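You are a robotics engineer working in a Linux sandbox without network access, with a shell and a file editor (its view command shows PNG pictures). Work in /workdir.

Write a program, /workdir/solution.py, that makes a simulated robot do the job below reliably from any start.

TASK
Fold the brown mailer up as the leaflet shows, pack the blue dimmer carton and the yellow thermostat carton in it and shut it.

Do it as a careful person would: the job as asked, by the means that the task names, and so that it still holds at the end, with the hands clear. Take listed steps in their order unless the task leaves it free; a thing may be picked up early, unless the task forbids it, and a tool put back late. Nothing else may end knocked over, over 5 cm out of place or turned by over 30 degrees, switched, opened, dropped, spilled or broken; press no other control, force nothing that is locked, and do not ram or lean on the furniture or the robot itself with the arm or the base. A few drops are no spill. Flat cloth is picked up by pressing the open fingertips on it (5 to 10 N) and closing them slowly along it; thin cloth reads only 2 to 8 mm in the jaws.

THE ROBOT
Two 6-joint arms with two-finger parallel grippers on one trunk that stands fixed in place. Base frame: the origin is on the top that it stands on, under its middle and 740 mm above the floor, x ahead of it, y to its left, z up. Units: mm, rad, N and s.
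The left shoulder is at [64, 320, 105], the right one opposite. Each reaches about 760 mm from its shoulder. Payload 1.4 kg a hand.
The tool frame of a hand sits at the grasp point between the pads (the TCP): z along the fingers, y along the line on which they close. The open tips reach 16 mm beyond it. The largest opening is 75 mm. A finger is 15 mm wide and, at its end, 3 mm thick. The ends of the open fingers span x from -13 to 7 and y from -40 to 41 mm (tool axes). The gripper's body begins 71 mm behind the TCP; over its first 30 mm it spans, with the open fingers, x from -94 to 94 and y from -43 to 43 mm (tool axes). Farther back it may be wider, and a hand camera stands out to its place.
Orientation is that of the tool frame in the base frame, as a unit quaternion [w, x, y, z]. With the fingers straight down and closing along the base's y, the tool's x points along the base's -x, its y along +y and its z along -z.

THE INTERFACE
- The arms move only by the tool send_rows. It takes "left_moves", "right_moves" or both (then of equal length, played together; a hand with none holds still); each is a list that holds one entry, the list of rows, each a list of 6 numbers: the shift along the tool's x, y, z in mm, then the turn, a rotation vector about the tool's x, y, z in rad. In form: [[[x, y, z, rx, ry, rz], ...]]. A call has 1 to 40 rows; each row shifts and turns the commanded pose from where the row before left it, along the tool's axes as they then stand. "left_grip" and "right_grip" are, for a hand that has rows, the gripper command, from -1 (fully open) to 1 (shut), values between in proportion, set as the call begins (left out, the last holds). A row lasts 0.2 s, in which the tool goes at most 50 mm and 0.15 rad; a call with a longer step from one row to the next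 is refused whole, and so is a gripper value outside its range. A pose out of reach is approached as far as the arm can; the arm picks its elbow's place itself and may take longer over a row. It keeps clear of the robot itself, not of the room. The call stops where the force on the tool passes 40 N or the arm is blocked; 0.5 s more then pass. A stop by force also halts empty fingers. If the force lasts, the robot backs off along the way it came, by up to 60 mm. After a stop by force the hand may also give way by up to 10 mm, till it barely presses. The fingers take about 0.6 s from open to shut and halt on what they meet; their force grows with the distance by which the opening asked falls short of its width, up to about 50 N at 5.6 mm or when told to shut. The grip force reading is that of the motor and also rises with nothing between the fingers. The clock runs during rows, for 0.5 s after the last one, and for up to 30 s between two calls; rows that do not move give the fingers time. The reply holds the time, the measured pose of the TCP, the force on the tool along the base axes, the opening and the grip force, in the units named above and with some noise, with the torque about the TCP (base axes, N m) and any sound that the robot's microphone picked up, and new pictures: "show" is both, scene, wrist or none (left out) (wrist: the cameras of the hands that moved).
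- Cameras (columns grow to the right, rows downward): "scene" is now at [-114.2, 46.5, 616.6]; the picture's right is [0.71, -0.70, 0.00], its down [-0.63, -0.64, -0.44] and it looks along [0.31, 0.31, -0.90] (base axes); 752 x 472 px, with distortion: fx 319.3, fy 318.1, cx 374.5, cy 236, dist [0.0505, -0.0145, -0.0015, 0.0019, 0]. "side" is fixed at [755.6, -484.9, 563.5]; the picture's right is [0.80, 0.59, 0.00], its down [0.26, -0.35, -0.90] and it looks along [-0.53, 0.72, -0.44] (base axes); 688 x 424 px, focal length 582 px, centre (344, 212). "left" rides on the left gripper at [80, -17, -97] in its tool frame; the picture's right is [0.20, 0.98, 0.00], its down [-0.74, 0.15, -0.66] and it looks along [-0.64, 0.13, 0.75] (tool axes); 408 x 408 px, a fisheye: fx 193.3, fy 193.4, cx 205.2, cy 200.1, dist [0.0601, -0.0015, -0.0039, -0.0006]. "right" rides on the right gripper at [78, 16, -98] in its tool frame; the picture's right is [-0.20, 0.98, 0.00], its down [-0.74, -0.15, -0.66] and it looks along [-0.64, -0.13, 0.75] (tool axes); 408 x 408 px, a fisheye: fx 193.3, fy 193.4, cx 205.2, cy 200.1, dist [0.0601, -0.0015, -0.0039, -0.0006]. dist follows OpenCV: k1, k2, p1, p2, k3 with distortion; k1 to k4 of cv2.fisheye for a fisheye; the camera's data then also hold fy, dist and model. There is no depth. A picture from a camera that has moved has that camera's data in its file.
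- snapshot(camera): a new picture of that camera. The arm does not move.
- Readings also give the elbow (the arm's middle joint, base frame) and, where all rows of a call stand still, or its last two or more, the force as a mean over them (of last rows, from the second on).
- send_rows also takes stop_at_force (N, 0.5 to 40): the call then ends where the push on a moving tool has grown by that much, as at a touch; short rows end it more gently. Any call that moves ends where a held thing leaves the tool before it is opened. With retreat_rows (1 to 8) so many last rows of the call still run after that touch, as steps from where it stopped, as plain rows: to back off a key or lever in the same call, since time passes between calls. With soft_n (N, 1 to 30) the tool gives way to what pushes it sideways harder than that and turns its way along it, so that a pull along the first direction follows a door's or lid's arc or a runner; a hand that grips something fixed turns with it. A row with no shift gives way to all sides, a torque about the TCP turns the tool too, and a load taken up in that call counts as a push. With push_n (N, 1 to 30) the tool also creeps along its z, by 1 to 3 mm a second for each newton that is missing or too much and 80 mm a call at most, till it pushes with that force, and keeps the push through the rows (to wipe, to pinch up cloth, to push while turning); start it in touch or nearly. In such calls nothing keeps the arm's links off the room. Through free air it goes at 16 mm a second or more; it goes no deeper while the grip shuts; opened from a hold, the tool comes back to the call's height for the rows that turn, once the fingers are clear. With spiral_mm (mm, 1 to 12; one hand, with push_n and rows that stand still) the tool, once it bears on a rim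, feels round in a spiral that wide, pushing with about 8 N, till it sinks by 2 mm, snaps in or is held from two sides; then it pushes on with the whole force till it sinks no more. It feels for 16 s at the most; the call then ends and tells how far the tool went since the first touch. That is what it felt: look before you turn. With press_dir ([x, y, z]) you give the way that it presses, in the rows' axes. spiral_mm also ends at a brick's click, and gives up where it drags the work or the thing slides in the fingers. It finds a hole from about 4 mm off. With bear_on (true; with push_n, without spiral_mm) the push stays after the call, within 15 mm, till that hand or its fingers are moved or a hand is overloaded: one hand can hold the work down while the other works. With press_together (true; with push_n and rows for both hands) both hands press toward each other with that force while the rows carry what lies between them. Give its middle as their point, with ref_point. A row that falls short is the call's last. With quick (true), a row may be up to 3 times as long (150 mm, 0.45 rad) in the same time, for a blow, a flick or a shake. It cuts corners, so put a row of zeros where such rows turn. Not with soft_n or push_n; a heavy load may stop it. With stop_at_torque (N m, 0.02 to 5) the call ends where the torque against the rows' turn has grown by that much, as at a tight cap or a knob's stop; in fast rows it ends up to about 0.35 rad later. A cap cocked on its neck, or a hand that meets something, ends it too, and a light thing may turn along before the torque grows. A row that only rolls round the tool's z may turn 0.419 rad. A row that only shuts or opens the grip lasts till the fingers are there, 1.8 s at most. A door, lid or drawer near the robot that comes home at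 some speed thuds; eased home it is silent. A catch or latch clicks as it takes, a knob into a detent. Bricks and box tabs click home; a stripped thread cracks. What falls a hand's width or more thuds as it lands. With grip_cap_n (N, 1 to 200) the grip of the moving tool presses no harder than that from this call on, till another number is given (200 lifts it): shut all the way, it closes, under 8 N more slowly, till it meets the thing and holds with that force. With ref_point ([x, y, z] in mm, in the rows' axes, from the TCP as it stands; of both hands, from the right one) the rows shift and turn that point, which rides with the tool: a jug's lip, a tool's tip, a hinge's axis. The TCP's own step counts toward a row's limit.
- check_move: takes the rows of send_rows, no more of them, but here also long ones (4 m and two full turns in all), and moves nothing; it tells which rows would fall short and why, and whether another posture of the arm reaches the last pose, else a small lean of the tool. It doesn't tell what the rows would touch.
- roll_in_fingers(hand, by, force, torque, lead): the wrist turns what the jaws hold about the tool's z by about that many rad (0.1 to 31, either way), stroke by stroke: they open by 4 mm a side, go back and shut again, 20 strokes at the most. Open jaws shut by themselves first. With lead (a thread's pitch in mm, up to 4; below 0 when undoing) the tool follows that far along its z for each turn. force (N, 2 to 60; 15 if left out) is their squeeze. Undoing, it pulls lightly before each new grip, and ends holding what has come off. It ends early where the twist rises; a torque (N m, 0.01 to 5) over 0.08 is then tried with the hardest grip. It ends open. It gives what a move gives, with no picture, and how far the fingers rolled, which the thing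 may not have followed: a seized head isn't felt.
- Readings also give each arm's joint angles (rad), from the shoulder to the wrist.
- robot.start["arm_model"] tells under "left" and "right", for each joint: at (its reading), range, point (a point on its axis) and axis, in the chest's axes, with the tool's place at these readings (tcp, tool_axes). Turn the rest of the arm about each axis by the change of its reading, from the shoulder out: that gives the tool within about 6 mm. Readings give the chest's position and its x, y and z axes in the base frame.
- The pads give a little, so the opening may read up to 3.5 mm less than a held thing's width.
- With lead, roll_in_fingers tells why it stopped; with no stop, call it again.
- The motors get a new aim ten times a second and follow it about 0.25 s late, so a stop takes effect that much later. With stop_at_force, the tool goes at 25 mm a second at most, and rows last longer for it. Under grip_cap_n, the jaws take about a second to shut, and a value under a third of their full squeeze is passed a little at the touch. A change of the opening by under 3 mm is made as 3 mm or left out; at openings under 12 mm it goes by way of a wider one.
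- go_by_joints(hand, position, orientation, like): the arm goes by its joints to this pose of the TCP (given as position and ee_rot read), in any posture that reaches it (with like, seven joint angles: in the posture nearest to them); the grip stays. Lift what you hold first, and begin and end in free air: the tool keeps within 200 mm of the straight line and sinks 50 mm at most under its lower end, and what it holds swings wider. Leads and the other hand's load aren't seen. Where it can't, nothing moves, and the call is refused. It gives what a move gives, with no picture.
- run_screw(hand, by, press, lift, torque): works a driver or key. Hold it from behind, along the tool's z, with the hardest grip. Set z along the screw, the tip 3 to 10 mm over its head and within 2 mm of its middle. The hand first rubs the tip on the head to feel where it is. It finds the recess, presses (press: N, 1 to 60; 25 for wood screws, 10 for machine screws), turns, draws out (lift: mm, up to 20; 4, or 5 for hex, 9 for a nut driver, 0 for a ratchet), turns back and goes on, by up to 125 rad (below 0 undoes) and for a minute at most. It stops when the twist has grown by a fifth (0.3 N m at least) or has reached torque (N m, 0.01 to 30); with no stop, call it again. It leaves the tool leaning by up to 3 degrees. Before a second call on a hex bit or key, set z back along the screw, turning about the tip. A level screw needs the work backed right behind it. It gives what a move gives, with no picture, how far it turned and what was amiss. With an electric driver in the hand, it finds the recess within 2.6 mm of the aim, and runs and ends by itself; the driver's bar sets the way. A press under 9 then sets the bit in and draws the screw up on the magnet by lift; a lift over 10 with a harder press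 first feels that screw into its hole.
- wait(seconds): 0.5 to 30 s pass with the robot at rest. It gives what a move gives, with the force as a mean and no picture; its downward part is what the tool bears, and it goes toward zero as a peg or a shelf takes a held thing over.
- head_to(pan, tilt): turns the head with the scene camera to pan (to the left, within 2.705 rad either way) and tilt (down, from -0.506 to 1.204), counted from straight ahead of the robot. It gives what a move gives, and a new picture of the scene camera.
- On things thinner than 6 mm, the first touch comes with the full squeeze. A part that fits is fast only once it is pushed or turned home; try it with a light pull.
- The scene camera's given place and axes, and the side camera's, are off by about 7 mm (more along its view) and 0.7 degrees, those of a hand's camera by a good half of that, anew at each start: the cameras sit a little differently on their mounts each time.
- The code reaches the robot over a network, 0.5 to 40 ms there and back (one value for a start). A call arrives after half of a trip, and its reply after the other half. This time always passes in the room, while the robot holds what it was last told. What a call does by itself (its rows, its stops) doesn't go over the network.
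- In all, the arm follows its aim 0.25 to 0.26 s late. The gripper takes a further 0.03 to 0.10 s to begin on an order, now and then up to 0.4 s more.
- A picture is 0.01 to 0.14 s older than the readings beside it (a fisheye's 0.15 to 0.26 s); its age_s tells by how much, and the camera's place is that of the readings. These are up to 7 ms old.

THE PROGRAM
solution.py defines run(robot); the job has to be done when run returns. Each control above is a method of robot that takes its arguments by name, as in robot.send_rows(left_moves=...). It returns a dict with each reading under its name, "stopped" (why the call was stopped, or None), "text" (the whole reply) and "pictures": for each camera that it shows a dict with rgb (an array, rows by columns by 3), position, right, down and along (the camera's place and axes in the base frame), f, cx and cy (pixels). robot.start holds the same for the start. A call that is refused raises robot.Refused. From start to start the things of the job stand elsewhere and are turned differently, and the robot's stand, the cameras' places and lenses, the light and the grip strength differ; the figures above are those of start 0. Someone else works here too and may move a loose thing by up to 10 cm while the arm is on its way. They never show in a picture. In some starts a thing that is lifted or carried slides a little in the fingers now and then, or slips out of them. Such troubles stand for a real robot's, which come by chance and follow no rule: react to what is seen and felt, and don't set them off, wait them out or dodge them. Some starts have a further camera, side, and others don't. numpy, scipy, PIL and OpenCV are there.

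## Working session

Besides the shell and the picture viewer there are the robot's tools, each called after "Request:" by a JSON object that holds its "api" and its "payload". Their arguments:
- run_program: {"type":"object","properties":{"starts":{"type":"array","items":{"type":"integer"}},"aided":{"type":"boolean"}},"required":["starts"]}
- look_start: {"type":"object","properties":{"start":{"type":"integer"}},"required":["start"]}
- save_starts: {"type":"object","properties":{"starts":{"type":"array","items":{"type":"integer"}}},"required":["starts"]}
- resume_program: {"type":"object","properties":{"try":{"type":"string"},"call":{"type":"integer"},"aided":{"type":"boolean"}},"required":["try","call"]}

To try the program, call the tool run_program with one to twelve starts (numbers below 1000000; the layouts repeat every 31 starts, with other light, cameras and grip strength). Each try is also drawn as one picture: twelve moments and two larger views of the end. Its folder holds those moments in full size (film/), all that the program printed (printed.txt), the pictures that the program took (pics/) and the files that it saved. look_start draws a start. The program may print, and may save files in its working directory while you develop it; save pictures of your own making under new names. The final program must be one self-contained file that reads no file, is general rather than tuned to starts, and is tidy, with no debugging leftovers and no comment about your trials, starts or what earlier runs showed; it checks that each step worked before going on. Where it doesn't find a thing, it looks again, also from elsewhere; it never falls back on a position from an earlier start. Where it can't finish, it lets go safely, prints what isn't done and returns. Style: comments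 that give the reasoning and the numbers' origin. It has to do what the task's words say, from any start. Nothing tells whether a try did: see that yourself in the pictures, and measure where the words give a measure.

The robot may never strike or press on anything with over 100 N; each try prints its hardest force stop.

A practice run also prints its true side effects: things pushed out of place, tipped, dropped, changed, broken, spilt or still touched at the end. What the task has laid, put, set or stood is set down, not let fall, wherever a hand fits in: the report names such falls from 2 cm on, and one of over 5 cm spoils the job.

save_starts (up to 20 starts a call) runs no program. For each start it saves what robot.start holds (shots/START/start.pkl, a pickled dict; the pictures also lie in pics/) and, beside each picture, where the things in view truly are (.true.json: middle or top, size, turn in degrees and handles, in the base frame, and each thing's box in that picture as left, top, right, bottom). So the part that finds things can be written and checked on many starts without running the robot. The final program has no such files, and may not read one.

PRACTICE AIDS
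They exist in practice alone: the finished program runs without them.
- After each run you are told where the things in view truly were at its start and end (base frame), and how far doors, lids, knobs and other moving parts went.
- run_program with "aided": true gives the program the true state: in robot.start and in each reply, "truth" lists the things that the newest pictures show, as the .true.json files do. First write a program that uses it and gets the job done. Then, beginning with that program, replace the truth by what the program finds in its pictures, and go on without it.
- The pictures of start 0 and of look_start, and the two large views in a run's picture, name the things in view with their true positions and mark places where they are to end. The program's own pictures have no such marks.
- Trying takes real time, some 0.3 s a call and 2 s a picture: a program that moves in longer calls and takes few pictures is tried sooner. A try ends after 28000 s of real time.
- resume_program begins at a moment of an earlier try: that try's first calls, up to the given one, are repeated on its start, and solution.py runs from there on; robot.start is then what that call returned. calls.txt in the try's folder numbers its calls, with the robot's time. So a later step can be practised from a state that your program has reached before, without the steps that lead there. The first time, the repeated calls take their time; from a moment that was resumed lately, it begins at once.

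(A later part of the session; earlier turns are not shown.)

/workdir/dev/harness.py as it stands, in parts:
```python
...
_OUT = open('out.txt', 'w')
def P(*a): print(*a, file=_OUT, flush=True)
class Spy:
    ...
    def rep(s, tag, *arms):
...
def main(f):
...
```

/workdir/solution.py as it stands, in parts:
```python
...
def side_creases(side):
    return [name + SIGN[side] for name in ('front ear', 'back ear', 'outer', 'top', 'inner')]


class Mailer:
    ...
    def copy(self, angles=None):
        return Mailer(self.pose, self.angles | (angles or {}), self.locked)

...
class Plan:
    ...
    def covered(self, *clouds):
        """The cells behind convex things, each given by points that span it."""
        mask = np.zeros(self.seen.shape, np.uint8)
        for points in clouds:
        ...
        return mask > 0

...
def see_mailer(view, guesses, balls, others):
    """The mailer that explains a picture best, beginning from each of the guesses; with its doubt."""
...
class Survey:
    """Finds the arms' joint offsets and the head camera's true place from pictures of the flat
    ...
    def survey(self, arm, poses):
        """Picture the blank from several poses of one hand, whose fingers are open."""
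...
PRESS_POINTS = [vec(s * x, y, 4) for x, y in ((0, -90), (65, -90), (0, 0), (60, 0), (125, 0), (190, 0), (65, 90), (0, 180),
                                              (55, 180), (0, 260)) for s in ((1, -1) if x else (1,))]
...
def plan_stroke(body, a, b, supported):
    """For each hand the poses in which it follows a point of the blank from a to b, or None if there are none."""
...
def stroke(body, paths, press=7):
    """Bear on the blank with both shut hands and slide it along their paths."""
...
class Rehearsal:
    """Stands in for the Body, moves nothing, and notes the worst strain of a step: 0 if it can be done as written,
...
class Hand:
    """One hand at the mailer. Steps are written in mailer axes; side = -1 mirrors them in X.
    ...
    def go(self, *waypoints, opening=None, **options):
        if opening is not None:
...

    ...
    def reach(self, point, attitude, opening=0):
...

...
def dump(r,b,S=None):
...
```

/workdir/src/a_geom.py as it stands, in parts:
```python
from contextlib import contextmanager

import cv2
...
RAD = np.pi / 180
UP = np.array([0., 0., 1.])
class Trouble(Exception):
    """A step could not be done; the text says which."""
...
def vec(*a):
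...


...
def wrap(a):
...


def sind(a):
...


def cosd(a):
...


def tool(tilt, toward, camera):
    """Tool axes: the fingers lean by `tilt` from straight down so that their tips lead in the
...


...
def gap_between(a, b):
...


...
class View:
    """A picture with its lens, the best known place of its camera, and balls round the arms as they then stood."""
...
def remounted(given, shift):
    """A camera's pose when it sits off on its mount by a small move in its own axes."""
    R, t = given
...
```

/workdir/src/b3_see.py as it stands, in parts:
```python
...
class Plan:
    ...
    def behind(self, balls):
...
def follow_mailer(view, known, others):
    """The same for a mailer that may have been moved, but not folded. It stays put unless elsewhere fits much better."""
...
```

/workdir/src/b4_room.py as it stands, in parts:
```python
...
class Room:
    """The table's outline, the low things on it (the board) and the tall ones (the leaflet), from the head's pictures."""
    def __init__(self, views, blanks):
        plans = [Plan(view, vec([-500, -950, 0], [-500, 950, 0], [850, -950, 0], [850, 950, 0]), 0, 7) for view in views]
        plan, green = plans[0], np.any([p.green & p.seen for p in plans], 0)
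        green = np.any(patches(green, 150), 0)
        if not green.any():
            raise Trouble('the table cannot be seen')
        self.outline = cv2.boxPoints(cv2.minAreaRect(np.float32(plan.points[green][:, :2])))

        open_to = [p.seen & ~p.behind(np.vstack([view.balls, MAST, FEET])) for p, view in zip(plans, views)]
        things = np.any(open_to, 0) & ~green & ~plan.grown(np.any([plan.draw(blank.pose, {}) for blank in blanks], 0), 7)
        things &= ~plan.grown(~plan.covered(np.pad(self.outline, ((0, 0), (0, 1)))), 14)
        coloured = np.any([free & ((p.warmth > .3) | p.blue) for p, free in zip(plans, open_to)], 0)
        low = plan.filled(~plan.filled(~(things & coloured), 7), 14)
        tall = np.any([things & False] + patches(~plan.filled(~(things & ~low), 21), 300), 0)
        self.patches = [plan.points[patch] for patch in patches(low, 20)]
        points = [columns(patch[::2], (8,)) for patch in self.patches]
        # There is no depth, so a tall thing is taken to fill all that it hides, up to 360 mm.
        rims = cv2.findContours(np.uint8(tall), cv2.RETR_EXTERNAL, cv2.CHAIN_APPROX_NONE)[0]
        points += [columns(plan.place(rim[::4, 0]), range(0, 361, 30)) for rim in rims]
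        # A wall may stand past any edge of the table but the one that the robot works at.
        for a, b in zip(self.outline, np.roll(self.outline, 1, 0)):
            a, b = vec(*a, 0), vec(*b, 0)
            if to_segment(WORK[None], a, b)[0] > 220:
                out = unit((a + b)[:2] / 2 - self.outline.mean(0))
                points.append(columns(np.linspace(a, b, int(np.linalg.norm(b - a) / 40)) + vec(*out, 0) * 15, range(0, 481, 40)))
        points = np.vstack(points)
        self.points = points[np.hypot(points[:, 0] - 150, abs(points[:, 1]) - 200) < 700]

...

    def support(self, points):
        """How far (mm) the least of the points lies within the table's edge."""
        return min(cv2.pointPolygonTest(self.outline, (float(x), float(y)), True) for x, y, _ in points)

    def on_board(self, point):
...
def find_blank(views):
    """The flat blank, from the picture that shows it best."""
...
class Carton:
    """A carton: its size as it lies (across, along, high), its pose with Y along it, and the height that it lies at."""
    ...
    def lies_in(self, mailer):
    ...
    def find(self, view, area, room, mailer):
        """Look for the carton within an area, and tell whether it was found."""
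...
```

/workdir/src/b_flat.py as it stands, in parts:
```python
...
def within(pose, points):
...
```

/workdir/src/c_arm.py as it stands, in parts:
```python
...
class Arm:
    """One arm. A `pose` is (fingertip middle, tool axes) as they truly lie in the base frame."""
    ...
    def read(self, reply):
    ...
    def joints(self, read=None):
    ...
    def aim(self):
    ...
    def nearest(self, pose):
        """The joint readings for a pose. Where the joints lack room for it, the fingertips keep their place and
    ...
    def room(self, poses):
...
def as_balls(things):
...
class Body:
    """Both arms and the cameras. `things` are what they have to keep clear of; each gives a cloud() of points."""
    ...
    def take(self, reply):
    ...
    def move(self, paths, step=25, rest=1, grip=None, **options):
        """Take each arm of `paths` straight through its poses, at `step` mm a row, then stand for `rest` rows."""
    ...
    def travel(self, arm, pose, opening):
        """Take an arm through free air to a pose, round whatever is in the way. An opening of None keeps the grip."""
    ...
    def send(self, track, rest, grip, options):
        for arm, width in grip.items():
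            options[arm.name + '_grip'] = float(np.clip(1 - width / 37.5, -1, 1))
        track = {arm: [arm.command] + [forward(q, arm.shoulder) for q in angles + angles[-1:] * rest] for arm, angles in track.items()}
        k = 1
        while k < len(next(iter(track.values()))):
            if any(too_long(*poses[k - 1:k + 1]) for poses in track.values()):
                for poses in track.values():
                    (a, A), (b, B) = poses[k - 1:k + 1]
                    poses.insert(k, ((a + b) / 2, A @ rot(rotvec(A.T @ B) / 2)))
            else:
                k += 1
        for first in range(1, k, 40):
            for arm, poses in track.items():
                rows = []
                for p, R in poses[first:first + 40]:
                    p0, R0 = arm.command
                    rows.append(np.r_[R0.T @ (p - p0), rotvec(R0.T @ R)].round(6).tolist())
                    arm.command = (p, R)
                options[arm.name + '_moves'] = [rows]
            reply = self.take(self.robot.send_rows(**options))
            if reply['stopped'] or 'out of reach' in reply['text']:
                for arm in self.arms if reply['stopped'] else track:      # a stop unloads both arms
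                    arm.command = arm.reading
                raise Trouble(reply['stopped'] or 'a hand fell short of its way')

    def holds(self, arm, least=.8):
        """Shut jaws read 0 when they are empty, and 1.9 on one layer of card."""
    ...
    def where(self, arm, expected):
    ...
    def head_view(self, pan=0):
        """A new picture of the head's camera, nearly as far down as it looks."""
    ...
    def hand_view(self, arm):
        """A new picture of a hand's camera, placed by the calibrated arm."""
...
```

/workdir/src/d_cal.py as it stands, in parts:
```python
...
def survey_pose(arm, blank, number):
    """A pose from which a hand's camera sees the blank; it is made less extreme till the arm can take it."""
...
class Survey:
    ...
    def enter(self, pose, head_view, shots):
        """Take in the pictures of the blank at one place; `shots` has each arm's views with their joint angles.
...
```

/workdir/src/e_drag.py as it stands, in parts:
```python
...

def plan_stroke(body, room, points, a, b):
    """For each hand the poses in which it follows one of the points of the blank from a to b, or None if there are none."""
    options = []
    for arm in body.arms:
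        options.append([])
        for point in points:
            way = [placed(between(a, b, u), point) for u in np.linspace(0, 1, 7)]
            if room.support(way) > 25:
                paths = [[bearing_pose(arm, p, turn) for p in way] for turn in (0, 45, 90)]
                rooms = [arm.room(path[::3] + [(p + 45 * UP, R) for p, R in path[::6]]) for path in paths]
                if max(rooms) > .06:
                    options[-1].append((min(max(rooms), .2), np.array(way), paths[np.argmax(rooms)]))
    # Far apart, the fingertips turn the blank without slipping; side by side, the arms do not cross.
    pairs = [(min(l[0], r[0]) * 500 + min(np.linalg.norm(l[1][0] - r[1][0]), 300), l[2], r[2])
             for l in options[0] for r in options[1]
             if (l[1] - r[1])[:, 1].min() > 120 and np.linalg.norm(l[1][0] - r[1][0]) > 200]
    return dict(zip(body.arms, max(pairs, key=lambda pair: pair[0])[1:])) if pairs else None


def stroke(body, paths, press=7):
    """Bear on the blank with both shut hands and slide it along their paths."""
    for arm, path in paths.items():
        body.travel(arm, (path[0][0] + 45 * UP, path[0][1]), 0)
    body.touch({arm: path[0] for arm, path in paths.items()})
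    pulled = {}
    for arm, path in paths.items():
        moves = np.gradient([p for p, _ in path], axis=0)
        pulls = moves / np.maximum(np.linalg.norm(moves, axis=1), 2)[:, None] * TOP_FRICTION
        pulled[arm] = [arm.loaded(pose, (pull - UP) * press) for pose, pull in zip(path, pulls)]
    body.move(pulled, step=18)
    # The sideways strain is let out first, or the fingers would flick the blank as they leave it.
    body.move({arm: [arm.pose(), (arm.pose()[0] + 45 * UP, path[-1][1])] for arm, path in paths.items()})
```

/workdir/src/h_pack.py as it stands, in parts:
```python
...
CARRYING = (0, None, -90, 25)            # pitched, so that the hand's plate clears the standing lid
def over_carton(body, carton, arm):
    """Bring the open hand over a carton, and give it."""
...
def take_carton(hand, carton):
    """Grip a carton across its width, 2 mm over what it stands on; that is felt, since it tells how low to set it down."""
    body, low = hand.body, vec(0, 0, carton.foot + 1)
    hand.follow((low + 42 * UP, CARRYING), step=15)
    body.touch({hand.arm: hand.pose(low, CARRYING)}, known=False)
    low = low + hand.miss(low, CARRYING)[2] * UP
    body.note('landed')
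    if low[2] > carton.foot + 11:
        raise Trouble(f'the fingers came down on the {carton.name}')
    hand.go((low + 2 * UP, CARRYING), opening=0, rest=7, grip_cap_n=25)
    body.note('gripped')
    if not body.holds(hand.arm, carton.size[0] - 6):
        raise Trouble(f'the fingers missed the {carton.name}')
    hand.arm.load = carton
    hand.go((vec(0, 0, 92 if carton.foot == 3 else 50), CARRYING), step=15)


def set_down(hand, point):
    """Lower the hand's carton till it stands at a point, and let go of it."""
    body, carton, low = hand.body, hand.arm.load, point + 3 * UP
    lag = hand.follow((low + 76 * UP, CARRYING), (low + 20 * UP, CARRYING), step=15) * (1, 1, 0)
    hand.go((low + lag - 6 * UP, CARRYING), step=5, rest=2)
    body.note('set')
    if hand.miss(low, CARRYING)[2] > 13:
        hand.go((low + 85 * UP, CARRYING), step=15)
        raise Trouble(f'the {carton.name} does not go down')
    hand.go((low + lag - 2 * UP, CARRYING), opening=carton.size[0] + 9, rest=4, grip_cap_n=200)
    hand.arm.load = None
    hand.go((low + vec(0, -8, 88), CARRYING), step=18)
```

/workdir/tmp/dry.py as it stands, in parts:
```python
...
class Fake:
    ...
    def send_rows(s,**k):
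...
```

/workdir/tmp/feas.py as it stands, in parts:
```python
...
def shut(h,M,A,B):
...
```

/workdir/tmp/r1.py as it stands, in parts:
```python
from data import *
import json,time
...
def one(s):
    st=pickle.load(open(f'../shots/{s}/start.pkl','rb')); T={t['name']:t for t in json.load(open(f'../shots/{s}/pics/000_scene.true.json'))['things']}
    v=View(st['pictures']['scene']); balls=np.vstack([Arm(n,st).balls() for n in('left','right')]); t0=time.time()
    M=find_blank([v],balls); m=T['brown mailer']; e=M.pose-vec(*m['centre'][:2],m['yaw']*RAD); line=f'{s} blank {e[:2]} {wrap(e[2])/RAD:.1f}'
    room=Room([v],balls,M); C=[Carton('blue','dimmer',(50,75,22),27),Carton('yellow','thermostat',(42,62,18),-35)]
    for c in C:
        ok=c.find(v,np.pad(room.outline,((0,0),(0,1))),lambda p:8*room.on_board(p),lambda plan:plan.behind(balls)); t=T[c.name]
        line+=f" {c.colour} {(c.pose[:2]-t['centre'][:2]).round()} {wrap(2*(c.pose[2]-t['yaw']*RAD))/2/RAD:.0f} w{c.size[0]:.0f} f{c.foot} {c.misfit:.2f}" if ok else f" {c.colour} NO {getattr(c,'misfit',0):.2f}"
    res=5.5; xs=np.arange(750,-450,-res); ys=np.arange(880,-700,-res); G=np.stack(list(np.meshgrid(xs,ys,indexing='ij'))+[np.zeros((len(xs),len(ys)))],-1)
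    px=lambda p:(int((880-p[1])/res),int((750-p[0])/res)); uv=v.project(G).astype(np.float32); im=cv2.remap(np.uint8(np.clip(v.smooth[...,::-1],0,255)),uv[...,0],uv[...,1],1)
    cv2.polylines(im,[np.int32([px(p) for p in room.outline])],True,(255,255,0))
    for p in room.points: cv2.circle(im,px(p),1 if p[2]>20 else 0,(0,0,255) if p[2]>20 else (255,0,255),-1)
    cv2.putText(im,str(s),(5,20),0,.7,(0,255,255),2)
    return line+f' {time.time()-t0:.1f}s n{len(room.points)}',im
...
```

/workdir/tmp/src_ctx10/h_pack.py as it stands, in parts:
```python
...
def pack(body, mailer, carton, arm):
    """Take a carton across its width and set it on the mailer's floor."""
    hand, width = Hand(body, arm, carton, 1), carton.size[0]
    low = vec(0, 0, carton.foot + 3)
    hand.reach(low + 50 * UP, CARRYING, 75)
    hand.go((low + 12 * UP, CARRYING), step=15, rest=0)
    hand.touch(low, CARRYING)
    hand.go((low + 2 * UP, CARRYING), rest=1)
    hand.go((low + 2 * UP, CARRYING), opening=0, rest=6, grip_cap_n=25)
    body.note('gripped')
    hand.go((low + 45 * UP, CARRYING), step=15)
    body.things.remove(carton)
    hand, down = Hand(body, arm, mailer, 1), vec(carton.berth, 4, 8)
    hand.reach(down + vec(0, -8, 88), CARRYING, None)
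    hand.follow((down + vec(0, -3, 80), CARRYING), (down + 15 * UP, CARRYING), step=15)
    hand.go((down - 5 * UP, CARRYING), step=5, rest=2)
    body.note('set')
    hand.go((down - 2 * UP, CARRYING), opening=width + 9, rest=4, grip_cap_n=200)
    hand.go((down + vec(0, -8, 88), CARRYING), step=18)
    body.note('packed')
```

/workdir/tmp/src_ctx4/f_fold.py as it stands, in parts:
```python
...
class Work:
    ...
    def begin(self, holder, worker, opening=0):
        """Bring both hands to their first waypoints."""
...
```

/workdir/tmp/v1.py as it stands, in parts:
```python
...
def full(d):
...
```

```bash
cd /workdir; python3 - <<'E'
def sub(f,a,b,n=1):
    s=open(f).read(); assert a in s,(f,a); open(f,'w').write(s.replace(a,b) if n==0 else s.replace(a,b,n))
f='src/h_pack.py'
sub(f,"vec(0, 0, carton.foot + 1)","vec(0, 0, carton.foot + 3)")
sub(f,"carton.foot + 11:","carton.foot + 15:")
sub(f,"    hand.go((low + 2 * UP, CARRYING), opening=0","    hand.go((low + 2 * UP, CARRYING), rest=0)\n    hand.go((low + 2 * UP, CARRYING), opening=0")
sub(f,"point + 3 * UP","point + 5 * UP")
sub(f,"[2] > 13:","[2] > 11:")
sub(f,"low + lag - 6 * UP","low + lag - 5 * UP")
open('src/j_job.py','w').write('''

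# ------------------------------------------------------------------ the job

# The mailer's poses that leave the joints most room: lid to one side while the walls are raised, then away from the robot.
SIDEWAYS = (vec(285, -15, 196 * RAD), vec(285, 15, -16 * RAD))
FACING = (vec(295, 0, -90 * RAD),)
PARKS = ((230, 400), (200, 470), (330, 450), (120, 520), (300, 330))      # ahead and aside
HEAD = vec(-100, 0, 617)
EASY = .3                                # strain that is not worth moving the mailer for


def apart(a, b):
    """How much two poses of the mailer differ, on the scale of strain: 200 mm or 60 degrees count as one."""
    return np.linalg.norm(a[:2] - b[:2]) / 200 + abs(wrap(a[2] - b[2])) / (60 * RAD)


class Step:
    """A part of the job: how it is done, how to tell that it is, and where. Its place has to suit all `trials`."""

    def __init__(self, name, act, done, places=FACING, trials=None, needed=True):
        self.name, self.act, self.done, self.places, self.trials, self.needed = name, act, done, places, trials or [act], needed
        self.tries = 0

    def is_open(self, mailer):
        return not self.done(mailer) and (self.needed or self.tries < 2)


class Job:
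    def __init__(self, robot):
        self.body = Body(robot)
        self.survey = Survey(self.body)
        self.cartons = [Carton('blue', 'dimmer', (50, 75, 22), 27), Carton('yellow', 'thermostat', (42, 62, 18), -35)]
        self.mailer = self.room = self.obstacles = None
        self.left_to_do = ['find the mailer']

    # -- looking

    def know(self, mailer):
        self.mailer = mailer
        around = [self.room] + [carton for carton in self.cartons if not carton.lies_in(mailer) and not self.holder(carton)]
        self.body.things = around + [mailer]
        self.obstacles = cKDTree(as_balls(around)[:, :3])

    def holder(self, carton):
        return next((arm for arm in self.body.arms if arm.load is carton), None)

    def others(self):
        """What else may look like card."""
        return self.room.patches

    def park(self, arms, showing, choice=0):
        """Take arms aside, to where they hide least of some points from the head; a later choice takes them elsewhere."""
        things, rays = as_balls(self.body.things), showing - HEAD
        rays /= np.linalg.norm(rays, axis=1)[:, None]
        for arm in sorted(arms, key=lambda arm: -arm.pose()[0][2]):           # the upper hand is the freer one
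            options = []
            for k, (x, y) in enumerate(PARKS):
                pose = vec(x, -arm.side * y, 110), tool(10, -arm.side * 30, 180)
                balls = arm.balls(arm.nearest(pose)[0], 75)
                to = balls[:, :3] - HEAD
                hidden = (rays @ to.T > np.sqrt((to ** 2).sum(1) - balls[:, 3] ** 2)).any(1).mean()
                options.append((hidden + max(0, 1 - gap_between(balls, things) / 30) + .01 * k, pose))
            options.sort(key=lambda option: option[0])
            pose = options[min(choice, len(options) - 1)][1]
            if np.linalg.norm(arm.aim()[0] - pose[0]) > 10:
                self.body.travel(arm, pose, None if arm.load else 75)

    def look(self, before=None):
        """See where and how the mailer stands, beginning from what is expected, and from what it was `before`."""
        guesses, found = [self.mailer], []
        for choice in range(3):
            self.park(self.body.arms, self.mailer.cloud(), choice)
            mailer, sighting = see_mailer(self.body.head_view(), guesses, self.others())
            doubt, shown = sighting.doubt(mailer)
            found.append((doubt + max(0, .6 - shown), mailer))
            self.body.seen(mailer, doubt, shown)
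            if found[-1][0] < .03:
                break
            guesses = [mailer, before or self.mailer]
        doubt, mailer = min(found, key=lambda pair: pair[0])
        if doubt > .15:
            raise Trouble('the mailer cannot be made out')
        self.know(mailer)

    def glance(self):
        """See, past the arms, whether the mailer has been moved. Gives the view, and how far (mm) its corners have gone."""
        view, before = self.body.head_view(), self.mailer
        mailer, sighting = follow_mailer(view, before, self.others())
        doubt, shown = sighting.doubt(mailer)
        self.body.seen(mailer, doubt, shown)
        if doubt > .05 or shown < .35:
            return view, None
        return view, mailer

    def check_unmoved(self):
        mailer = self.glance()[1]
        if mailer and apart(mailer.pose, self.mailer.pose) > .1:
            self.mailer.pose = mailer.pose
            raise Trouble('the mailer has been moved')

    def look_round(self):
        """Find the blank and what stands round it. The arms hide a part, so the head looks again once they are aside."""
        def views():
            return [self.body.head_view(pan) for pan in (1, -1, 0)]

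        first = views()
        blank = find_blank(first) or find_blank([self.body.head_view(pan) for pan in (1.8, .5, -.5, -1.8)])
        if not blank:
            raise Trouble('the mailer is nowhere to be seen')
        self.room = Room(first, [blank])
        self.know(blank)
        self.calibrate(range(3))
        for view in first:
            view.R, view.t = remounted(view.given, self.body.head_shift)
        second = views()
        self.room = Room(first + second, [follow_mailer(first[-1], blank, ())[0], self.mailer])
        for carton in self.cartons:
            any(carton.find(view, self.room.area(), self.room, self.mailer) for view in second + first)
        self.know(self.mailer)

    def calibrate(self, numbers):
        """Picture the blank with both hands, and with the head before and after, to be sure that it has lain still."""
        for _ in range(3):
            self.park(self.body.arms, self.mailer.cloud())
            self.know(self.glance()[1] or self.mailer)
            shots = {arm: [] for arm in self.body.arms}
            for arm in self.body.arms:
                for number in numbers:
                    pose = survey_pose(arm, self.mailer, number)
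                    if self.strain([lambda body, _: body.travel(arm, pose, 75)], 1, lying=False) < 1:
                        self.body.travel(arm, pose, 75)
                        shots[arm].append((self.body.hand_view(arm), arm.joints()))
                self.park([arm], self.mailer.cloud())
            view, mailer = self.glance()
            if mailer and apart(mailer.pose, self.mailer.pose) < .02:
                self.mailer.pose = self.survey.enter(mailer.pose, view, shots)
                self.body.surveyed(self.survey)
                if min(map(self.survey.count, self.body.arms)) >= 2 * len(self.survey.poses):
                    return
                numbers = [number + len(numbers) for number in numbers]
            elif not mailer:
                self.look()
        if min(map(self.survey.count, self.body.arms)) < 2:
            raise Trouble('the hands\\' cameras cannot make out the blank')

    # -- finding the mailer a place

    def strain(self, acts, limit, pose=None, lying=True):
        """Rehearse acts with the mailer at a pose; gives infinity once the strain passes the limit."""
        mailer, rehearsal = self.mailer.copy(), Rehearsal(self.body, self.room, self.obstacles, limit)
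        mailer.pose = mailer.pose if pose is None else pose
        try:
            for act in acts:
                if lying:
                    rehearsal.lay(mailer)
                act(rehearsal, mailer)
        except Trouble:
            return np.inf
        return max(rehearsal.strain, EASY)

    def best_place(self, step, limit):
        """The mailer's pose for a step that costs least in strain and in distance from the ideal, if under the limit."""
        grid = np.mgrid[-90:61:15, -160:161:20, -40:41:10].reshape(3, -1).T * (1, 1, RAD)
        turns = [abs(wrap(ideal[2] - self.mailer.pose[2])) / 20 for ideal in step.places]
        options = [(apart(ideal + off, ideal) + turn - min(turns), ideal + off) for ideal, turn in zip(step.places, turns) for off in grid]
        best = None
        for distance, pose in sorted(options, key=lambda option: option[0]):
            if distance / 2 + EASY >= limit:
                break
            cost = distance / 2 + self.strain(step.trials, limit - distance / 2, pose)
            if cost < limit:
                best, limit = pose, cost
        return best, limit

    def way_to(self, goal):
        """Poses that lead the mailer to a goal, by a detour if else it would sweep things or tip off the table."""
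        start, shape = self.mailer.pose, within(self.mailer.pose, self.mailer.cloud())

        def cost(corners):
            total = 0
            for a, b in zip([start] + corners, corners):
                count = int(apart(a, b) * 8) + 1
                for cloud in (placed(between(a, b, u), shape) for u in np.arange(1, count + 1) / count):
                    near = 30 - min(self.obstacles.query(cloud, distance_upper_bound=30)[0].min(), 30)
                    total += (1 + (near / 8) ** 2 + (max(0, 35 - self.room.support([cloud.mean(0)])) / 8) ** 2) * apart(a, b) / count
            return total

        straight = cost([goal])
        if straight > 1.5 * apart(start, goal) + .3:
            vias = [between(start, goal, u) + (dx, dy, 0) for u in (0, .5, 1) for dx in (-60, 0, 60) for dy in (-120, -60, 0, 60, 120)]
            via = min(vias, key=lambda via: cost([via, goal]))
            if cost([via, goal]) < .8 * straight:
                return [via, goal]
        return [goal]

    def slide(self, goal):
        """One stroke of both hands toward a pose. They slip a little, so it aims a little farther."""
        start, angles = self.mailer.pose, self.mailer.angles
        points = [p for p in PRESS_POINTS if (p[1] < 59 and p[0] or angles['back'] < 15) and (p[1] > -59 or angles['front'] < 15)]
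        for u in (1.15, .7, .5, .35, .25):
            paths = plan_stroke(self.body, self.room, points, start, between(start, goal, u))
            if paths:
                self.body.last_look = self.check_unmoved
                stroke(self.body, paths)
                self.mailer.pose = between(start, goal, u * .8)
                mailer = self.glance()[1]
                return self.know(mailer) if mailer else self.look()
        raise Trouble('the hands cannot slide the blank')

    def carry(self, corners):
        """Take the mailer along a way, or as much of it as one hand can do."""
        corners = [self.mailer.pose] + corners
        way = [between(a, b, u) for a, b in zip(corners, corners[1:]) for u in np.linspace(0, 1, int(apart(a, b) * 5) + 2)[1:]]
        for count in (len(way), len(way) // 2 + 1, len(way) // 4 + 1):
            acts = [partial(carry, way=way[:count], arm=arm, side=side, x=x)
                    for arm in self.body.arms if not arm.load for side in (arm.side, -arm.side) for x in (45, 0, -45)]
            strains = [self.strain([act], 1.2, lying=False) for act in acts]
            if min(strains) < np.inf:
                return self.perform(acts[np.argmin(strains)])
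        raise Trouble('no hand can move the box')

    def place(self, step):
        """Move the mailer till it lies well for a step."""
        def cost():
            return self.strain(step.trials, 1.7) + min(apart(self.mailer.pose, ideal) for ideal in step.places) / 2

        margin = .15 if self.mailer.angles['front'] > 50 else .25        # carrying is exact, sliding is not
        goal, least = self.best_place(step, min(cost() - margin, 2.5))
        self.body.planned(step, cost(), goal, least)
        for moves in range(9 if goal is not None else 0):
            try:
                way = self.way_to(goal)
                self.carry(way) if self.mailer.angles['front'] > 50 else self.slide(way[0])
            except Trouble as trouble:
                self.recover(trouble)
                self.look()
            if cost() < least + margin + .03 * moves:
                break
        if cost() == np.inf:
            raise Trouble(f'there is no room to {step.name}')

    # -- doing

    def recover(self, trouble):
        """Let go of the mailer and back off, the upper hand first: the lower one keeps it from springing away."""
        print(trouble)
        self.body.last_look = None
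        for arm in sorted(self.body.arms, key=lambda arm: -arm.pose()[0][2]):
            if arm.load and not self.body.holds(arm, arm.load.size[0] - 6):
                arm.load = None
            point, R = arm.pose()
            if point[2] < 100 or gap_between(arm.balls(), as_balls([self.mailer])) < 5:
                with suppress(Trouble):
                    self.body.move({arm: (point, R)}, rest=3)
                    if not arm.load:
                        self.body.move({arm: (point, R)}, rest=2, grip={arm: min(arm.opening + 20, 75)}, grip_cap_n=200)
                with suppress(Trouble):
                    self.body.move({arm: (point - 55 * R[:, 2] + 10 * UP, R)}, step=15)

    def perform(self, act):
        before, self.body.last_look = self.mailer.copy(), self.check_unmoved
        try:
            act(self.body, self.mailer)
        except Trouble as trouble:
            self.recover(trouble)
        self.body.last_look = None
        self.look(before)

    def find_carton(self, carton):
        pan = 0 if carton.pose is None else np.arctan2(carton.pose[1], carton.pose[0] - HEAD[0])
        for choice, pans in enumerate(([pan], [pan, 1, -1], [0, 1.8, -1.8])):
            self.park(self.body.arms, carton.cloud() if carton.pose is not None else self.mailer.cloud(), choice)
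            if any(carton.find(self.body.head_view(pan), self.room.area(), self.room, self.mailer) for pan in pans):
                return self.know(self.mailer)
        raise Trouble(f'the {carton.name} is nowhere to be seen')

    def fetch(self, carton):
        """Pick a carton up. The hand's own camera has the last word on where it lies."""
        self.find_carton(carton)
        for _ in range(3):
            grasps = [(arm, carton.pose + (0, 0, turn)) for arm in self.body.arms for turn in (0, np.pi)]
            leans = []
            for arm, carton.pose in grasps:
                poses = [Hand(self.body, arm, carton, 1).pose(z * UP, CARRYING) for z in (10, 62)]
                leans.append(max(arm.nearest(pose)[1] for pose in poses) - .1 * min(arm.room(poses), .3))
            arm, carton.pose = grasps[np.argmin(leans)]
            hand, expected = over_carton(self.body, carton, arm), carton.pose
            around = placed(expected, [(130 * cosd(a), 130 * sind(a), 20) for a in range(0, 360, 45)])
            if not carton.find(self.body.hand_view(arm), around, self.room, self.mailer):
                self.find_carton(carton)
                continue
            carton.pose[2] = expected[2] + wrap(2 * (carton.pose[2] - expected[2])) / 2
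            self.body.carton_seen(carton, expected)
            if apart(carton.pose, expected) < .3:
                return take_carton(hand, carton)
        raise Trouble(f'the {carton.name} is not where it was seen')

    def pack(self, carton, body, mailer):
        arm = self.holder(carton)
        if not arm:
            body.last_look = None
            self.fetch(carton)
            arm, body.last_look = self.holder(carton), self.check_unmoved
        self.know(mailer)
        hand, berth = Hand(body, arm, mailer, 1), vec(carton.berth, 0, 3)
        hand.reach(berth + vec(0, -6, 93), CARRYING, None)
        if not body.holds(arm, carton.size[0] - 6):
            raise Trouble(f'the {carton.name} has slipped out')
        set_down(hand, berth)
        carton.pose = np.r_[placed(mailer.pose, berth)[:2], mailer.pose[2]]
        self.find_carton(carton)
        carton.packed = carton.lies_in(mailer)

    def stages(self):
        """The leaflet's steps. Within a stage, one that has come undone is done again."""
        def past(angle, *names):
            return lambda mailer: all(mailer.angles[name] > angle for name in names)

        def creased(side):
            return lambda mailer: sum(mailer.angles[name] for name in side_creases(side)[2:]) > 35

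        def over_box(body, mailer):
            for arm in body.arms:
                Rehearsal.lay(body, mailer)
                Hand(body, arm, mailer, 1).reach(vec(0, -6, 96), CARRYING)

        yield [Step('raise the back wall', raise_back_wall, past(62, 'back'), SIDEWAYS, [raise_back_wall, raise_front_wall]),
               Step('raise the front wall', raise_front_wall, past(62, 'front'), SIDEWAYS)]
        # The side that has less room comes first: creased, it is shorter.
        sides = sorted((1, -1), key=lambda side: self.obstacles.query(vec(295, -200 * side, 0))[0])
        word = {1: 'right', -1: 'left'}
        yield ([Step(f'fold the {word[s]} ears in', partial(fold_ears, side=s), past(55, *side_creases(s)[:2])) for s in sides]
               + [Step(f'crease the {word[s]} side wall', partial(crease_side, side=s), creased(s)) for s in sides]
               + [Step('right the long walls', partial(right_walls, side=sides[1]), past(77, 'front', 'back'), needed=False)]
               + [Step(f'roll the {word[s]} side wall over', partial(roll_side, side=s), lambda mailer, s=s: s in mailer.locked) for s in sides])
        yield [Step(f'pack the {carton.name}', partial(self.pack, carton), lambda _, carton=carton: carton.packed, trials=[over_box])
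               for carton in self.cartons]
        yield [Step('fold the wings and the tuck', fold_lid_flaps, lambda mailer: past(75, 'wing+', 'wing-')(mailer) and past(35, 'tuck')(mailer))]
        yield [Step('lower the lid', lower_lid, past(22, 'lid')),
               Step('tuck the lid in', tuck_in, lambda mailer: past(80, 'lid')(mailer) or past(58, 'lid')(mailer) and past(90, 'tuck')(mailer)),
               Step('press the lid shut', press_shut, past(85, 'lid'))]

    def do(self):
        self.look_round()
        stages = list(self.stages())
        self.place(stages[0][0])
        self.calibrate(range(3, 6))
        for k, stage in enumerate(stages):
            while step := next((step for step in stage if step.is_open(self.mailer)), None):
                self.left_to_do = [step.name for step in stage if step.needed and step.is_open(self.mailer)]
                self.left_to_do += [step.name for later in stages[k + 1:] for step in later if step.needed]
                step.tries += 1
                if step.tries > 4:
                    raise Trouble(f'could not {step.name}')
                self.place(step)
                self.body.begin(step)
                self.perform(step.act)

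    def give_up(self, trouble):
        """Put back what is held and take the hands away."""
        self.recover(trouble)
        for arm in self.body.arms:
            with suppress(Trouble):
                if arm.load:
                    hand = Hand(self.body, arm, arm.load, 1)
                    hand.reach(90 * UP, CARRYING, None)
                    set_down(hand, arm.load.foot * UP)
                if self.mailer:
                    self.park([arm], self.mailer.cloud())
        print('Not done:', '; '.join(self.left_to_do))


def run(robot):
    job = Job(robot)
    try:
        job.do()
        print('The mailer is folded, packed and shut.')
    except Trouble as trouble:
        job.give_up(trouble)
''')
sub('src/a_geom.py','from contextlib import contextmanager\n','from contextlib import contextmanager, suppress\nfrom functools import partial\n')
sub('src/b4_room.py','''    def support(self''','''    def area(self):
        return np.pad(self.outline, ((0, 0), (0, 1)))

    def support(self''')
sub('src/b4_room.py',"plan.covered(np.pad(self.outline, ((0, 0), (0, 1))))","plan.covered(self.area())")
sub('src/c_arm.py',"            reply = self.take(self.robot.send_rows(**options))\n","""            try:
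                reply = self.take(self.robot.send_rows(**options))
            except self.robot.Refused as refusal:
                reply = {'stopped': str(refusal)}
""")
E
cat > dev/full.py <<'E'
# dev hooks for the whole job
import builtins
def print(*a): P('##',*a); builtins.print(*a) if str(a[0]).startswith(('Not done','The mailer is')) else None
SH={'front':'f','back':'b','lid':'l','tuck':'t'}
def short(n): return SH.get(n) or ''.join(w[0] for w in n[:-1].split())+n[-1]
def truth_angles(r):
    out={}
    for n,v in r.T.items():
        if 'now' not in v: continue
        w=n.split(); sd={'right':'+','left':'-'}.get(w[0],''); k=' '.join(w[1:] if sd else w)
        k={'front wall':'front','back wall':'back','tuck flap':'tuck','outer wall':'outer','wall top':'top','inner wall':'inner','lid wing':'wing'}.get(k,k)
        out[k+sd]=v['now']
    return out
def _seen(b,m,doubt,shown):
    r=b.robot; T=truth_angles(r); s=f'{r.n} t{r.t:.0f} seen {m.pose[:2].round()} {wrap(m.pose[2])/RAD:.0f} d{doubt:.3f} s{shown:.2f}'
    if hasattr(r,'M'): e=m.pose-r.pose(); s+=f" e{e[:2]} {wrap(e[2])/RAD:.1f}"+(f" TILT{r.M['tilt']}" if r.M['tilt']>2 else '')
    import sys
    if sys._getframe(1).f_code.co_name=='look':
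        fixed=[n for sd in m.locked for n in side_creases(sd)]
        s+=' '+' '.join(f"{short(n)}{a:.0f}"+(f"({T[n]:.0f})" if n in T and abs(T[n]-a)>4 else '') for n,a in m.angles.items() if n!='floor' and n not in fixed and max(abs(a),abs(T.get(n,0)))>6)
        if m.locked: s+=f' L{sorted(m.locked)}'
    else: s='   '+s
    P(s)
Body.seen=_seen
Body.surveyed=lambda b,S:P('survey',[S.count(a) for a in (None,*b.arms)],*[a.offset/([RAD]*6+[1]*3) for a in b.arms],b.head_shift,((S.poses[-1]-b.robot.pose()+[0,0,np.pi])%[1e9,1e9,2*np.pi]*[0,0,1/RAD]-[0,0,180])[2:] if hasattr(b.robot,'M') else '',(S.poses[-1]-b.robot.pose())[:2] if hasattr(b.robot,'M') else '')
Body.planned=lambda b,step,cost,goal,least:P(f'   plan {step.name}: here {cost:.2f}'+('' if goal is None else f' -> {(goal*[1,1,1/RAD]).round()} {least:.2f}')+f' cpu{time.process_time():.0f}')
def _begin(b,step):
    r=b.robot; r.tag=step.name; P(f'== {r.n} t{r.t:.0f} {step.name} #{step.tries}')
    j=r.job; pickle.dump(dict(n=r.n,arms=[(a.offset,a.mount,a.command) for a in b.arms],head=b.head_shift,m=vars(j.mailer),room=vars(j.room),cartons=[vars(c) for c in j.cartons],step=step.name),open(f'state{r.n}.pkl','wb'))
Body.begin=_begin
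def _cs(b,c,exp):
    t=b.robot.T.get(c.name); P(f'   carton {c.colour} {c.pose[:2]} {c.pose[2]/RAD:.0f} foot{c.foot} w{c.size[0]} vs head {(c.pose-exp)*[1,1,1/RAD]}',c.pose[:2]-t['centre'][:2] if t else '')
Body.carton_seen=_cs
NOTES=()
def _note(b,tag,*a):
    r=b.robot
    if r.tag.startswith(NOTES):
        r.snapshot(camera='scene'); r.rep('      '+tag,*[a for a in b.arms if a.pose()[0][2]<108 or abs(a.pose()[0][1])<300])
Body.note=_note; Rehearsal.note=lambda *a:None
_Job=Job
class Job(_Job):
    def __init__(s,r): super().__init__(r); r.job=s; r.body=s.body
run=main(run)
E
cat > b.sh <<'E'
#!/bin/bash
# b.sh [extra python line] : dev build of the whole job
cd /workdir; cat src/*.py dev/harness.py dev/full.py > solution.py
for a in "$@"; do if [ -f "$a" ]; then cat "$a" >> solution.py; else echo "$a" >> solution.py; fi; done; python3 -m py_compile solution.py
E
./b.sh; echo ok
```

```text
ok
```

```bash
cd /workdir; sed -i "s/^def P(\*a): print(\*a, file=_OUT, flush=True)/import builtins\ndef P(*a): builtins.print(*a, file=_OUT, flush=True)/" dev/harness.py; ./b.sh; export OMP_NUM_THREADS=1 OPENBLAS_NUM_THREADS=1; time V=1 W=1 python3 tmp/dry.py 8
```

```text
######## 8
   plan raise the back wall: here inf -> [285.  15. -16.] 0.30 cpu2
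## the left hand cannot reach [ 90. 190.  -6.]
## the left hand cannot reach [ 90. 190.  -6.]
## the left hand cannot reach [ 90. 190.  -6.]
## the left hand cannot reach [ 90. 190.  -6.]
## the left hand cannot reach [ 90. 190.  -6.]
## the left hand cannot reach [ 90. 190.  -6.]
## the left hand cannot reach [ 90. 190.  -6.]
## the left hand cannot reach [ 90. 190.  -6.]
## there is no room to raise the back wall
## Not done: find the mailer
calls 121 t 292.8999999999998 cpu 4
Not done: find the mailer
real	0m5.053s
user	0m4.881s
sys	0m0.109s
```

```bash
cd /workdir; python3 - <<'E'
def sub(f,a,b,n=1):
    s=open(f).read(); assert a in s,(f,a); open(f,'w').write(s.replace(a,b) if n==0 else s.replace(a,b,n))
f='src/e_drag.py'
sub(f,'def plan_stroke(','def plan_strokes(')
sub(f,'''"""For each hand the poses in which it follows one of the points of the blank from a to b, or None if there are none."""''','''"""The best few ways in which the hands can each follow one of the blank's points from a to b: their poses, by arm."""''')
sub(f,"    return dict(zip(body.arms, max(pairs, key=lambda pair: pair[0])[1:])) if pairs else None","    return [dict(zip(body.arms, pair[1:])) for pair in sorted(pairs, key=lambda pair: -pair[0])[:8]]")
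sub(f,"def stroke(body, paths, press=7):","def stroke(body, _, paths, press=7):")
sub(f,"    body.move({arm: [arm.pose(), (arm.pose()[0] + 45 * UP, path[-1][1])] for arm, path in paths.items()})",
"""    ends = {arm: body.where(arm, path[-1][0]) for arm, path in paths.items()}
    body.move({arm: [(ends[arm] + z * UP, path[-1][1]) for z in (0, 45)] for arm, path in paths.items()})""")
sub('src/j_job.py','''            paths = plan_stroke(self.body, self.room, points, start, between(start, goal, u))
            if paths:
                self.body.last_look = self.check_unmoved
                stroke(self.body, paths)
                self.mailer.pose = between(start, goal, u * .8)
                mailer = self.glance()[1]
                return self.know(mailer) if mailer else self.look()
''','''            for paths in plan_strokes(self.body, self.room, points, start, between(start, goal, u)):
                if self.strain([partial(stroke, paths=paths)], .6, lying=False) < np.inf:
                    self.body.last_look = self.check_unmoved
                    stroke(self.body, self.mailer, paths)
                    self.mailer.pose = between(start, goal, u * .8)
                    mailer = self.glance()[1]
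                    return self.know(mailer) if mailer else self.look()
''')
sub('tmp/dry.py',"S.Body.where=lambda","_st=S.stroke\ndef stroke(b,m,paths):\n    _st(b,m,paths)\n    if not b.rehearses: S.P('   stroke from',(m.pose*[1,1,1/S.RAD]).round())\nS.stroke=stroke\n_c=S.carry\ndef carry(b,m,**k):\n    _c(b,m,**k)\n    if not b.rehearses: S.P('   carry to',(m.pose*[1,1,1/S.RAD]).round(),k['arm'].name,k['side'],k['x'])\nS.carry=carry\nS.Body.where=lambda")
E
./b.sh; export OMP_NUM_THREADS=1 OPENBLAS_NUM_THREADS=1; time V=1 W=1 python3 tmp/dry.py 8
```

```text
######## 8
   plan raise the back wall: here inf -> [285.  15. -16.] 0.30 cpu1
   stroke from [216. 145.  95.]
   stroke from [253.  83.  51.]
   stroke from [273.  39.  13.]
   plan raise the back wall: here 0.37 cpu3
      why (np.float64(0.34), 'lay', '.75 - np.linalg.norm(c', '', 'strain', 1953)
== 41 t104 raise the back wall #1
   plan raise the front wall: here 0.37 cpu3
      why (np.float64(0.34), 'lay', '.75 - np.linalg.norm(c', '', 'strain', 1953)
== 73 t188 raise the front wall #1
   plan fold the left ears in: here inf -> [295.   0. -90.] 0.30 cpu4
   carry to [295.   0. -90.] left -1 45
== 96 t255 fold the left ears in #1
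   plan fold the right ears in: here inf -> [310.   0. -80.] 0.42 cpu5
   carry to [310.   0. -80.] left -1 45
== 114 t311 fold the right ears in #1
   plan crease the left side wall: here 1.26 -> [295.   0. -90.] 0.30 cpu6
   carry to [295.   0. -90.] left -1 45
== 132 t368 crease the left side wall #1
   plan crease the right side wall: here 0.86 -> [295.  20. -90.] 0.35 cpu7
   carry to [295.  20. -90.] left -1 45
== 164 t431 crease the right side wall #1
   plan roll the left side wall over: here 0.35 cpu7
== 189 t483 roll the left side wall over #1
   plan roll the right side wall over: here 0.35 cpu8
== 219 t540 roll the right side wall over #1
   plan pack the blue dimmer carton: here 0.35 cpu8
== 247 t591 pack the blue dimmer carton #1
   plan pack the yellow thermostat carton: here 0.35 cpu9
== 262 t621 pack the yellow thermostat carton #1
   plan fold the wings and the tuck: here inf -> [310. -20. -90.] 0.36 cpu10
   carry to [310. -20. -90.] left -1 45
   carry to [310. -20. -90.] left -1 0
   carry to [310. -20. -90.] left -1 0
   carry to [310. -20. -90.] left -1 0
   carry to [310. -20. -90.] left -1 0
   carry to [310. -20. -90.] left -1 0
   carry to [310. -20. -90.] left -1 0
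   carry to [310. -20. -90.] left -1 0
   carry to [310. -20. -90.] left -1 0
== 340 t789 fold the wings and the tuck #1
   plan lower the lid: here 1.42 -> [ 295. -100.  -90.] 0.55 cpu14
   carry to [ 295. -100.  -90.] left -1 0
   carry to [ 295. -100.  -90.] left -1 45
   carry to [ 295. -100.  -90.] left -1 45
   carry to [ 295. -100.  -90.] left -1 45
   carry to [ 295. -100.  -90.] left -1 45
   carry to [ 295. -100.  -90.] left -1 45
   carry to [ 295. -100.  -90.] left -1 45
   carry to [ 295. -100.  -90.] left -1 45
   carry to [ 295. -100.  -90.] left -1 45
== 440 t1029 lower the lid #1
   plan tuck the lid in: here 1.63 -> [ 310. -160. -100.] 0.82 cpu21
      why (np.float64(0.34), 'move', 'lean / (12 * RAD))', 'left', 'tuck_in', 1780)
## the left hand has no way to [236. -55.  92.]
## the left hand has no way to [236. -55.  92.]
## the left hand has no way to [236. -55.  92.]
## the left hand has no way to [236. -55.  92.]
## the left hand has no way to [236. -55.  92.]
## the left hand has no way to [236. -55.  92.]
## the left hand has no way to [236. -55.  92.]
## the left hand has no way to [236. -55.  92.]
## the left hand has no way to [236. -55.  92.]
== 445 t1049 tuck the lid in #1
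   plan press the lid shut: here 1.63 -> [ 295. -160.  -90.] 0.70 cpu46
   carry to [ 295. -160.  -90.] left -1 45
== 466 t1099 press the lid shut #1
## The mailer is folded, packed and shut.
calls 471 t 1114.8999999999976 cpu 47
The mailer is folded, packed and shut.
real	0m47.551s
user	0m47.007s
sys	0m0.182s
```

```bash
cd /workdir; python3 - <<'E'
def sub(f,a,b,n=1):
    s=open(f).read(); assert a in s,(f,a); open(f,'w').write(s.replace(a,b) if n==0 else s.replace(a,b,n))
sub('src/j_job.py',"if not carton.lies_in(mailer) and not self.holder(carton)]","if not (carton.packed or carton.lies_in(mailer) or self.holder(carton))]")
sub('tmp/dry.py',"        if c>.3: S.P('      why',S.WHY)\n","        if c>.3: S.P('      why',S.WHY)\n        if goal is not None:\n            c=b.robot.job.strain(step.trials,9,step.places[0])\n            if c>.3: S.P('      ideal',S.WHY)\n")
sub('tmp/dry.py',"S.WHY=(round(x,2),","S.WHY=(round(float(x),2),")
sub('tmp/dry.py',"g.f_code.co_name,g.f_lineno)","g.f_code.co_name,g.f_lineno,str(l['pose'][0].round()) if 'pose' in l else '')")
E
./b.sh; export OMP_NUM_THREADS=1 OPENBLAS_NUM_THREADS=1; time W=1 python3 tmp/dry.py 8
```

```text
######## 8
   plan raise the back wall: here inf -> [285.  15. -16.] 0.30 cpu1
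      ideal (2.99, 'move', '1 - (self.gaps(balls[:', 'right', 'raise_back_wall', 1408, '[ 352. -284.  125.]')
   stroke from [216. 145.  95.]
   stroke from [253.  83.  51.]
   stroke from [273.  39.  13.]
      why (0.34, 'lay', '.75 - np.linalg.norm(c', '', 'strain', 1953, '')
      why (0.34, 'lay', '.75 - np.linalg.norm(c', '', 'strain', 1953, '')
   plan fold the left ears in: here inf -> [295.   0. -90.] 0.30 cpu4
   carry to [295.   0. -90.] left -1 45
   plan fold the right ears in: here inf -> [310.   0. -80.] 0.42 cpu5
      ideal (2.46, 'move', '1 - (self.gaps(balls[:', 'right', 'fold_ears', 1517, '[ 198. -120.   35.]')
   carry to [310.   0. -80.] left -1 45
   plan crease the left side wall: here 1.26 -> [295.   0. -90.] 0.30 cpu6
   carry to [295.   0. -90.] left -1 45
   plan crease the right side wall: here 0.86 -> [295.  20. -90.] 0.35 cpu6
      ideal (0.86, 'move', '1 - (self.gaps(balls[:', 'right', 'take_edge', 1356, '[ 283. -232.   49.]')
   carry to [295.  20. -90.] left -1 45
   plan fold the wings and the tuck: here inf -> [310. -20. -90.] 0.36 cpu9
      ideal (1.6, 'move', '1 - (self.gaps(balls[:', 'right', 'fold_wings', 1718, '[ 292. -126.  140.]')
   carry to [310. -20. -90.] left -1 45
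   plan tuck the lid in: here 1.26 -> [310.  20. -90.] 0.36 cpu10
      ideal (1.28, 'move', '1 - (self.gaps(balls[:', 'right', 'tuck_in', 1780, '[239. -43. 121.]')
## the left hand has no way to [251.  25.  92.]
## the left hand has no way to [251.  25.  92.]
## the left hand has no way to [251.  25.  92.]
## the left hand has no way to [251.  25.  92.]
## the left hand has no way to [251.  25.  92.]
## the left hand has no way to [251.  25.  92.]
## the left hand has no way to [251.  25.  92.]
## the left hand has no way to [251.  25.  92.]
## the left hand has no way to [251.  25.  92.]
## The mailer is folded, packed and shut.
calls 346 t 821.4000000000005 cpu 30
The mailer is folded, packed and shut.
real	0m30.857s
user	0m30.588s
sys	0m0.082s
```

```bash
cd /workdir; cat tmp/data.py | head -20; python3 - <<'E'
s=open('/workdir/tmp/r1.py').read()
s=s.replace("v=View(st['pictures']['scene']); balls=np.vstack([Arm(n,st).balls() for n in('left','right')]);","balls=np.vstack([Arm(n,st).balls() for n in('left','right')]); v=View(st['pictures']['scene'],balls);")
s=s.replace("find_blank([v],balls)","find_blank([v])").replace("Room([v],balls,M)","Room([v],[M])").replace("np.pad(room.outline,((0,0),(0,1))),lambda p:8*room.on_board(p),lambda plan:plan.behind(balls))","room.area(),room,M)").replace("{c.misfit:.2f}","").replace("from data import *","import sys,pickle;sys.path.insert(0,'/workdir')\nfrom solution import *\nimport builtins;print=builtins.print")
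open('/workdir/tmp/r1.py','w').write(s)
E
cd tmp; export OMP_NUM_THREADS=1 OPENBLAS_NUM_THREADS=1; python3 r1.py | cut -c1-140 | sed -n '1,31p' | grep NO
```

```text
# dataset of head pictures with truth, from the logs
import sys,pickle,glob,os,numpy as np
sys.path.insert(0,'/workdir'); os.chdir('/workdir/tmp')
import solution as S
from solution import *
class Rr: pass
def angles_of(truth):
    r=Rr(); r.T={t['name'].replace('brown mailer ',''):t for t in truth}; return truth_angles(r), r.T
def harvest(runs):
    out=[]
    for d in runs:
        try: log=pickle.load(open(d+'/log.pkl','rb'))
        except Exception: continue
        sts=glob.glob(d+'/state*.pkl'); last={}
        cur={}
        for e in log:
            r=e['reply']; cur.update({k:v for k,v in r.items() if k.endswith(('_position','_ee_rot','_gripper_width'))})
            for cam,pic in (r.get('pictures') or {}).items():
                if r.get('truth') and e['cmd'] and cam!='side':
                    a,T=angles_of(r['truth']); last.update(a)
0 blank [-21.5   2.8] 0.8 blue NO 0.00 yellow [-22.   3.] -88 w42 f0  0.4s n1473
8 blank [-3.3 10.4] 1.0 blue [-12.   8.] -88 w50 f8  yellow NO 0.00 0.4s n1172
```

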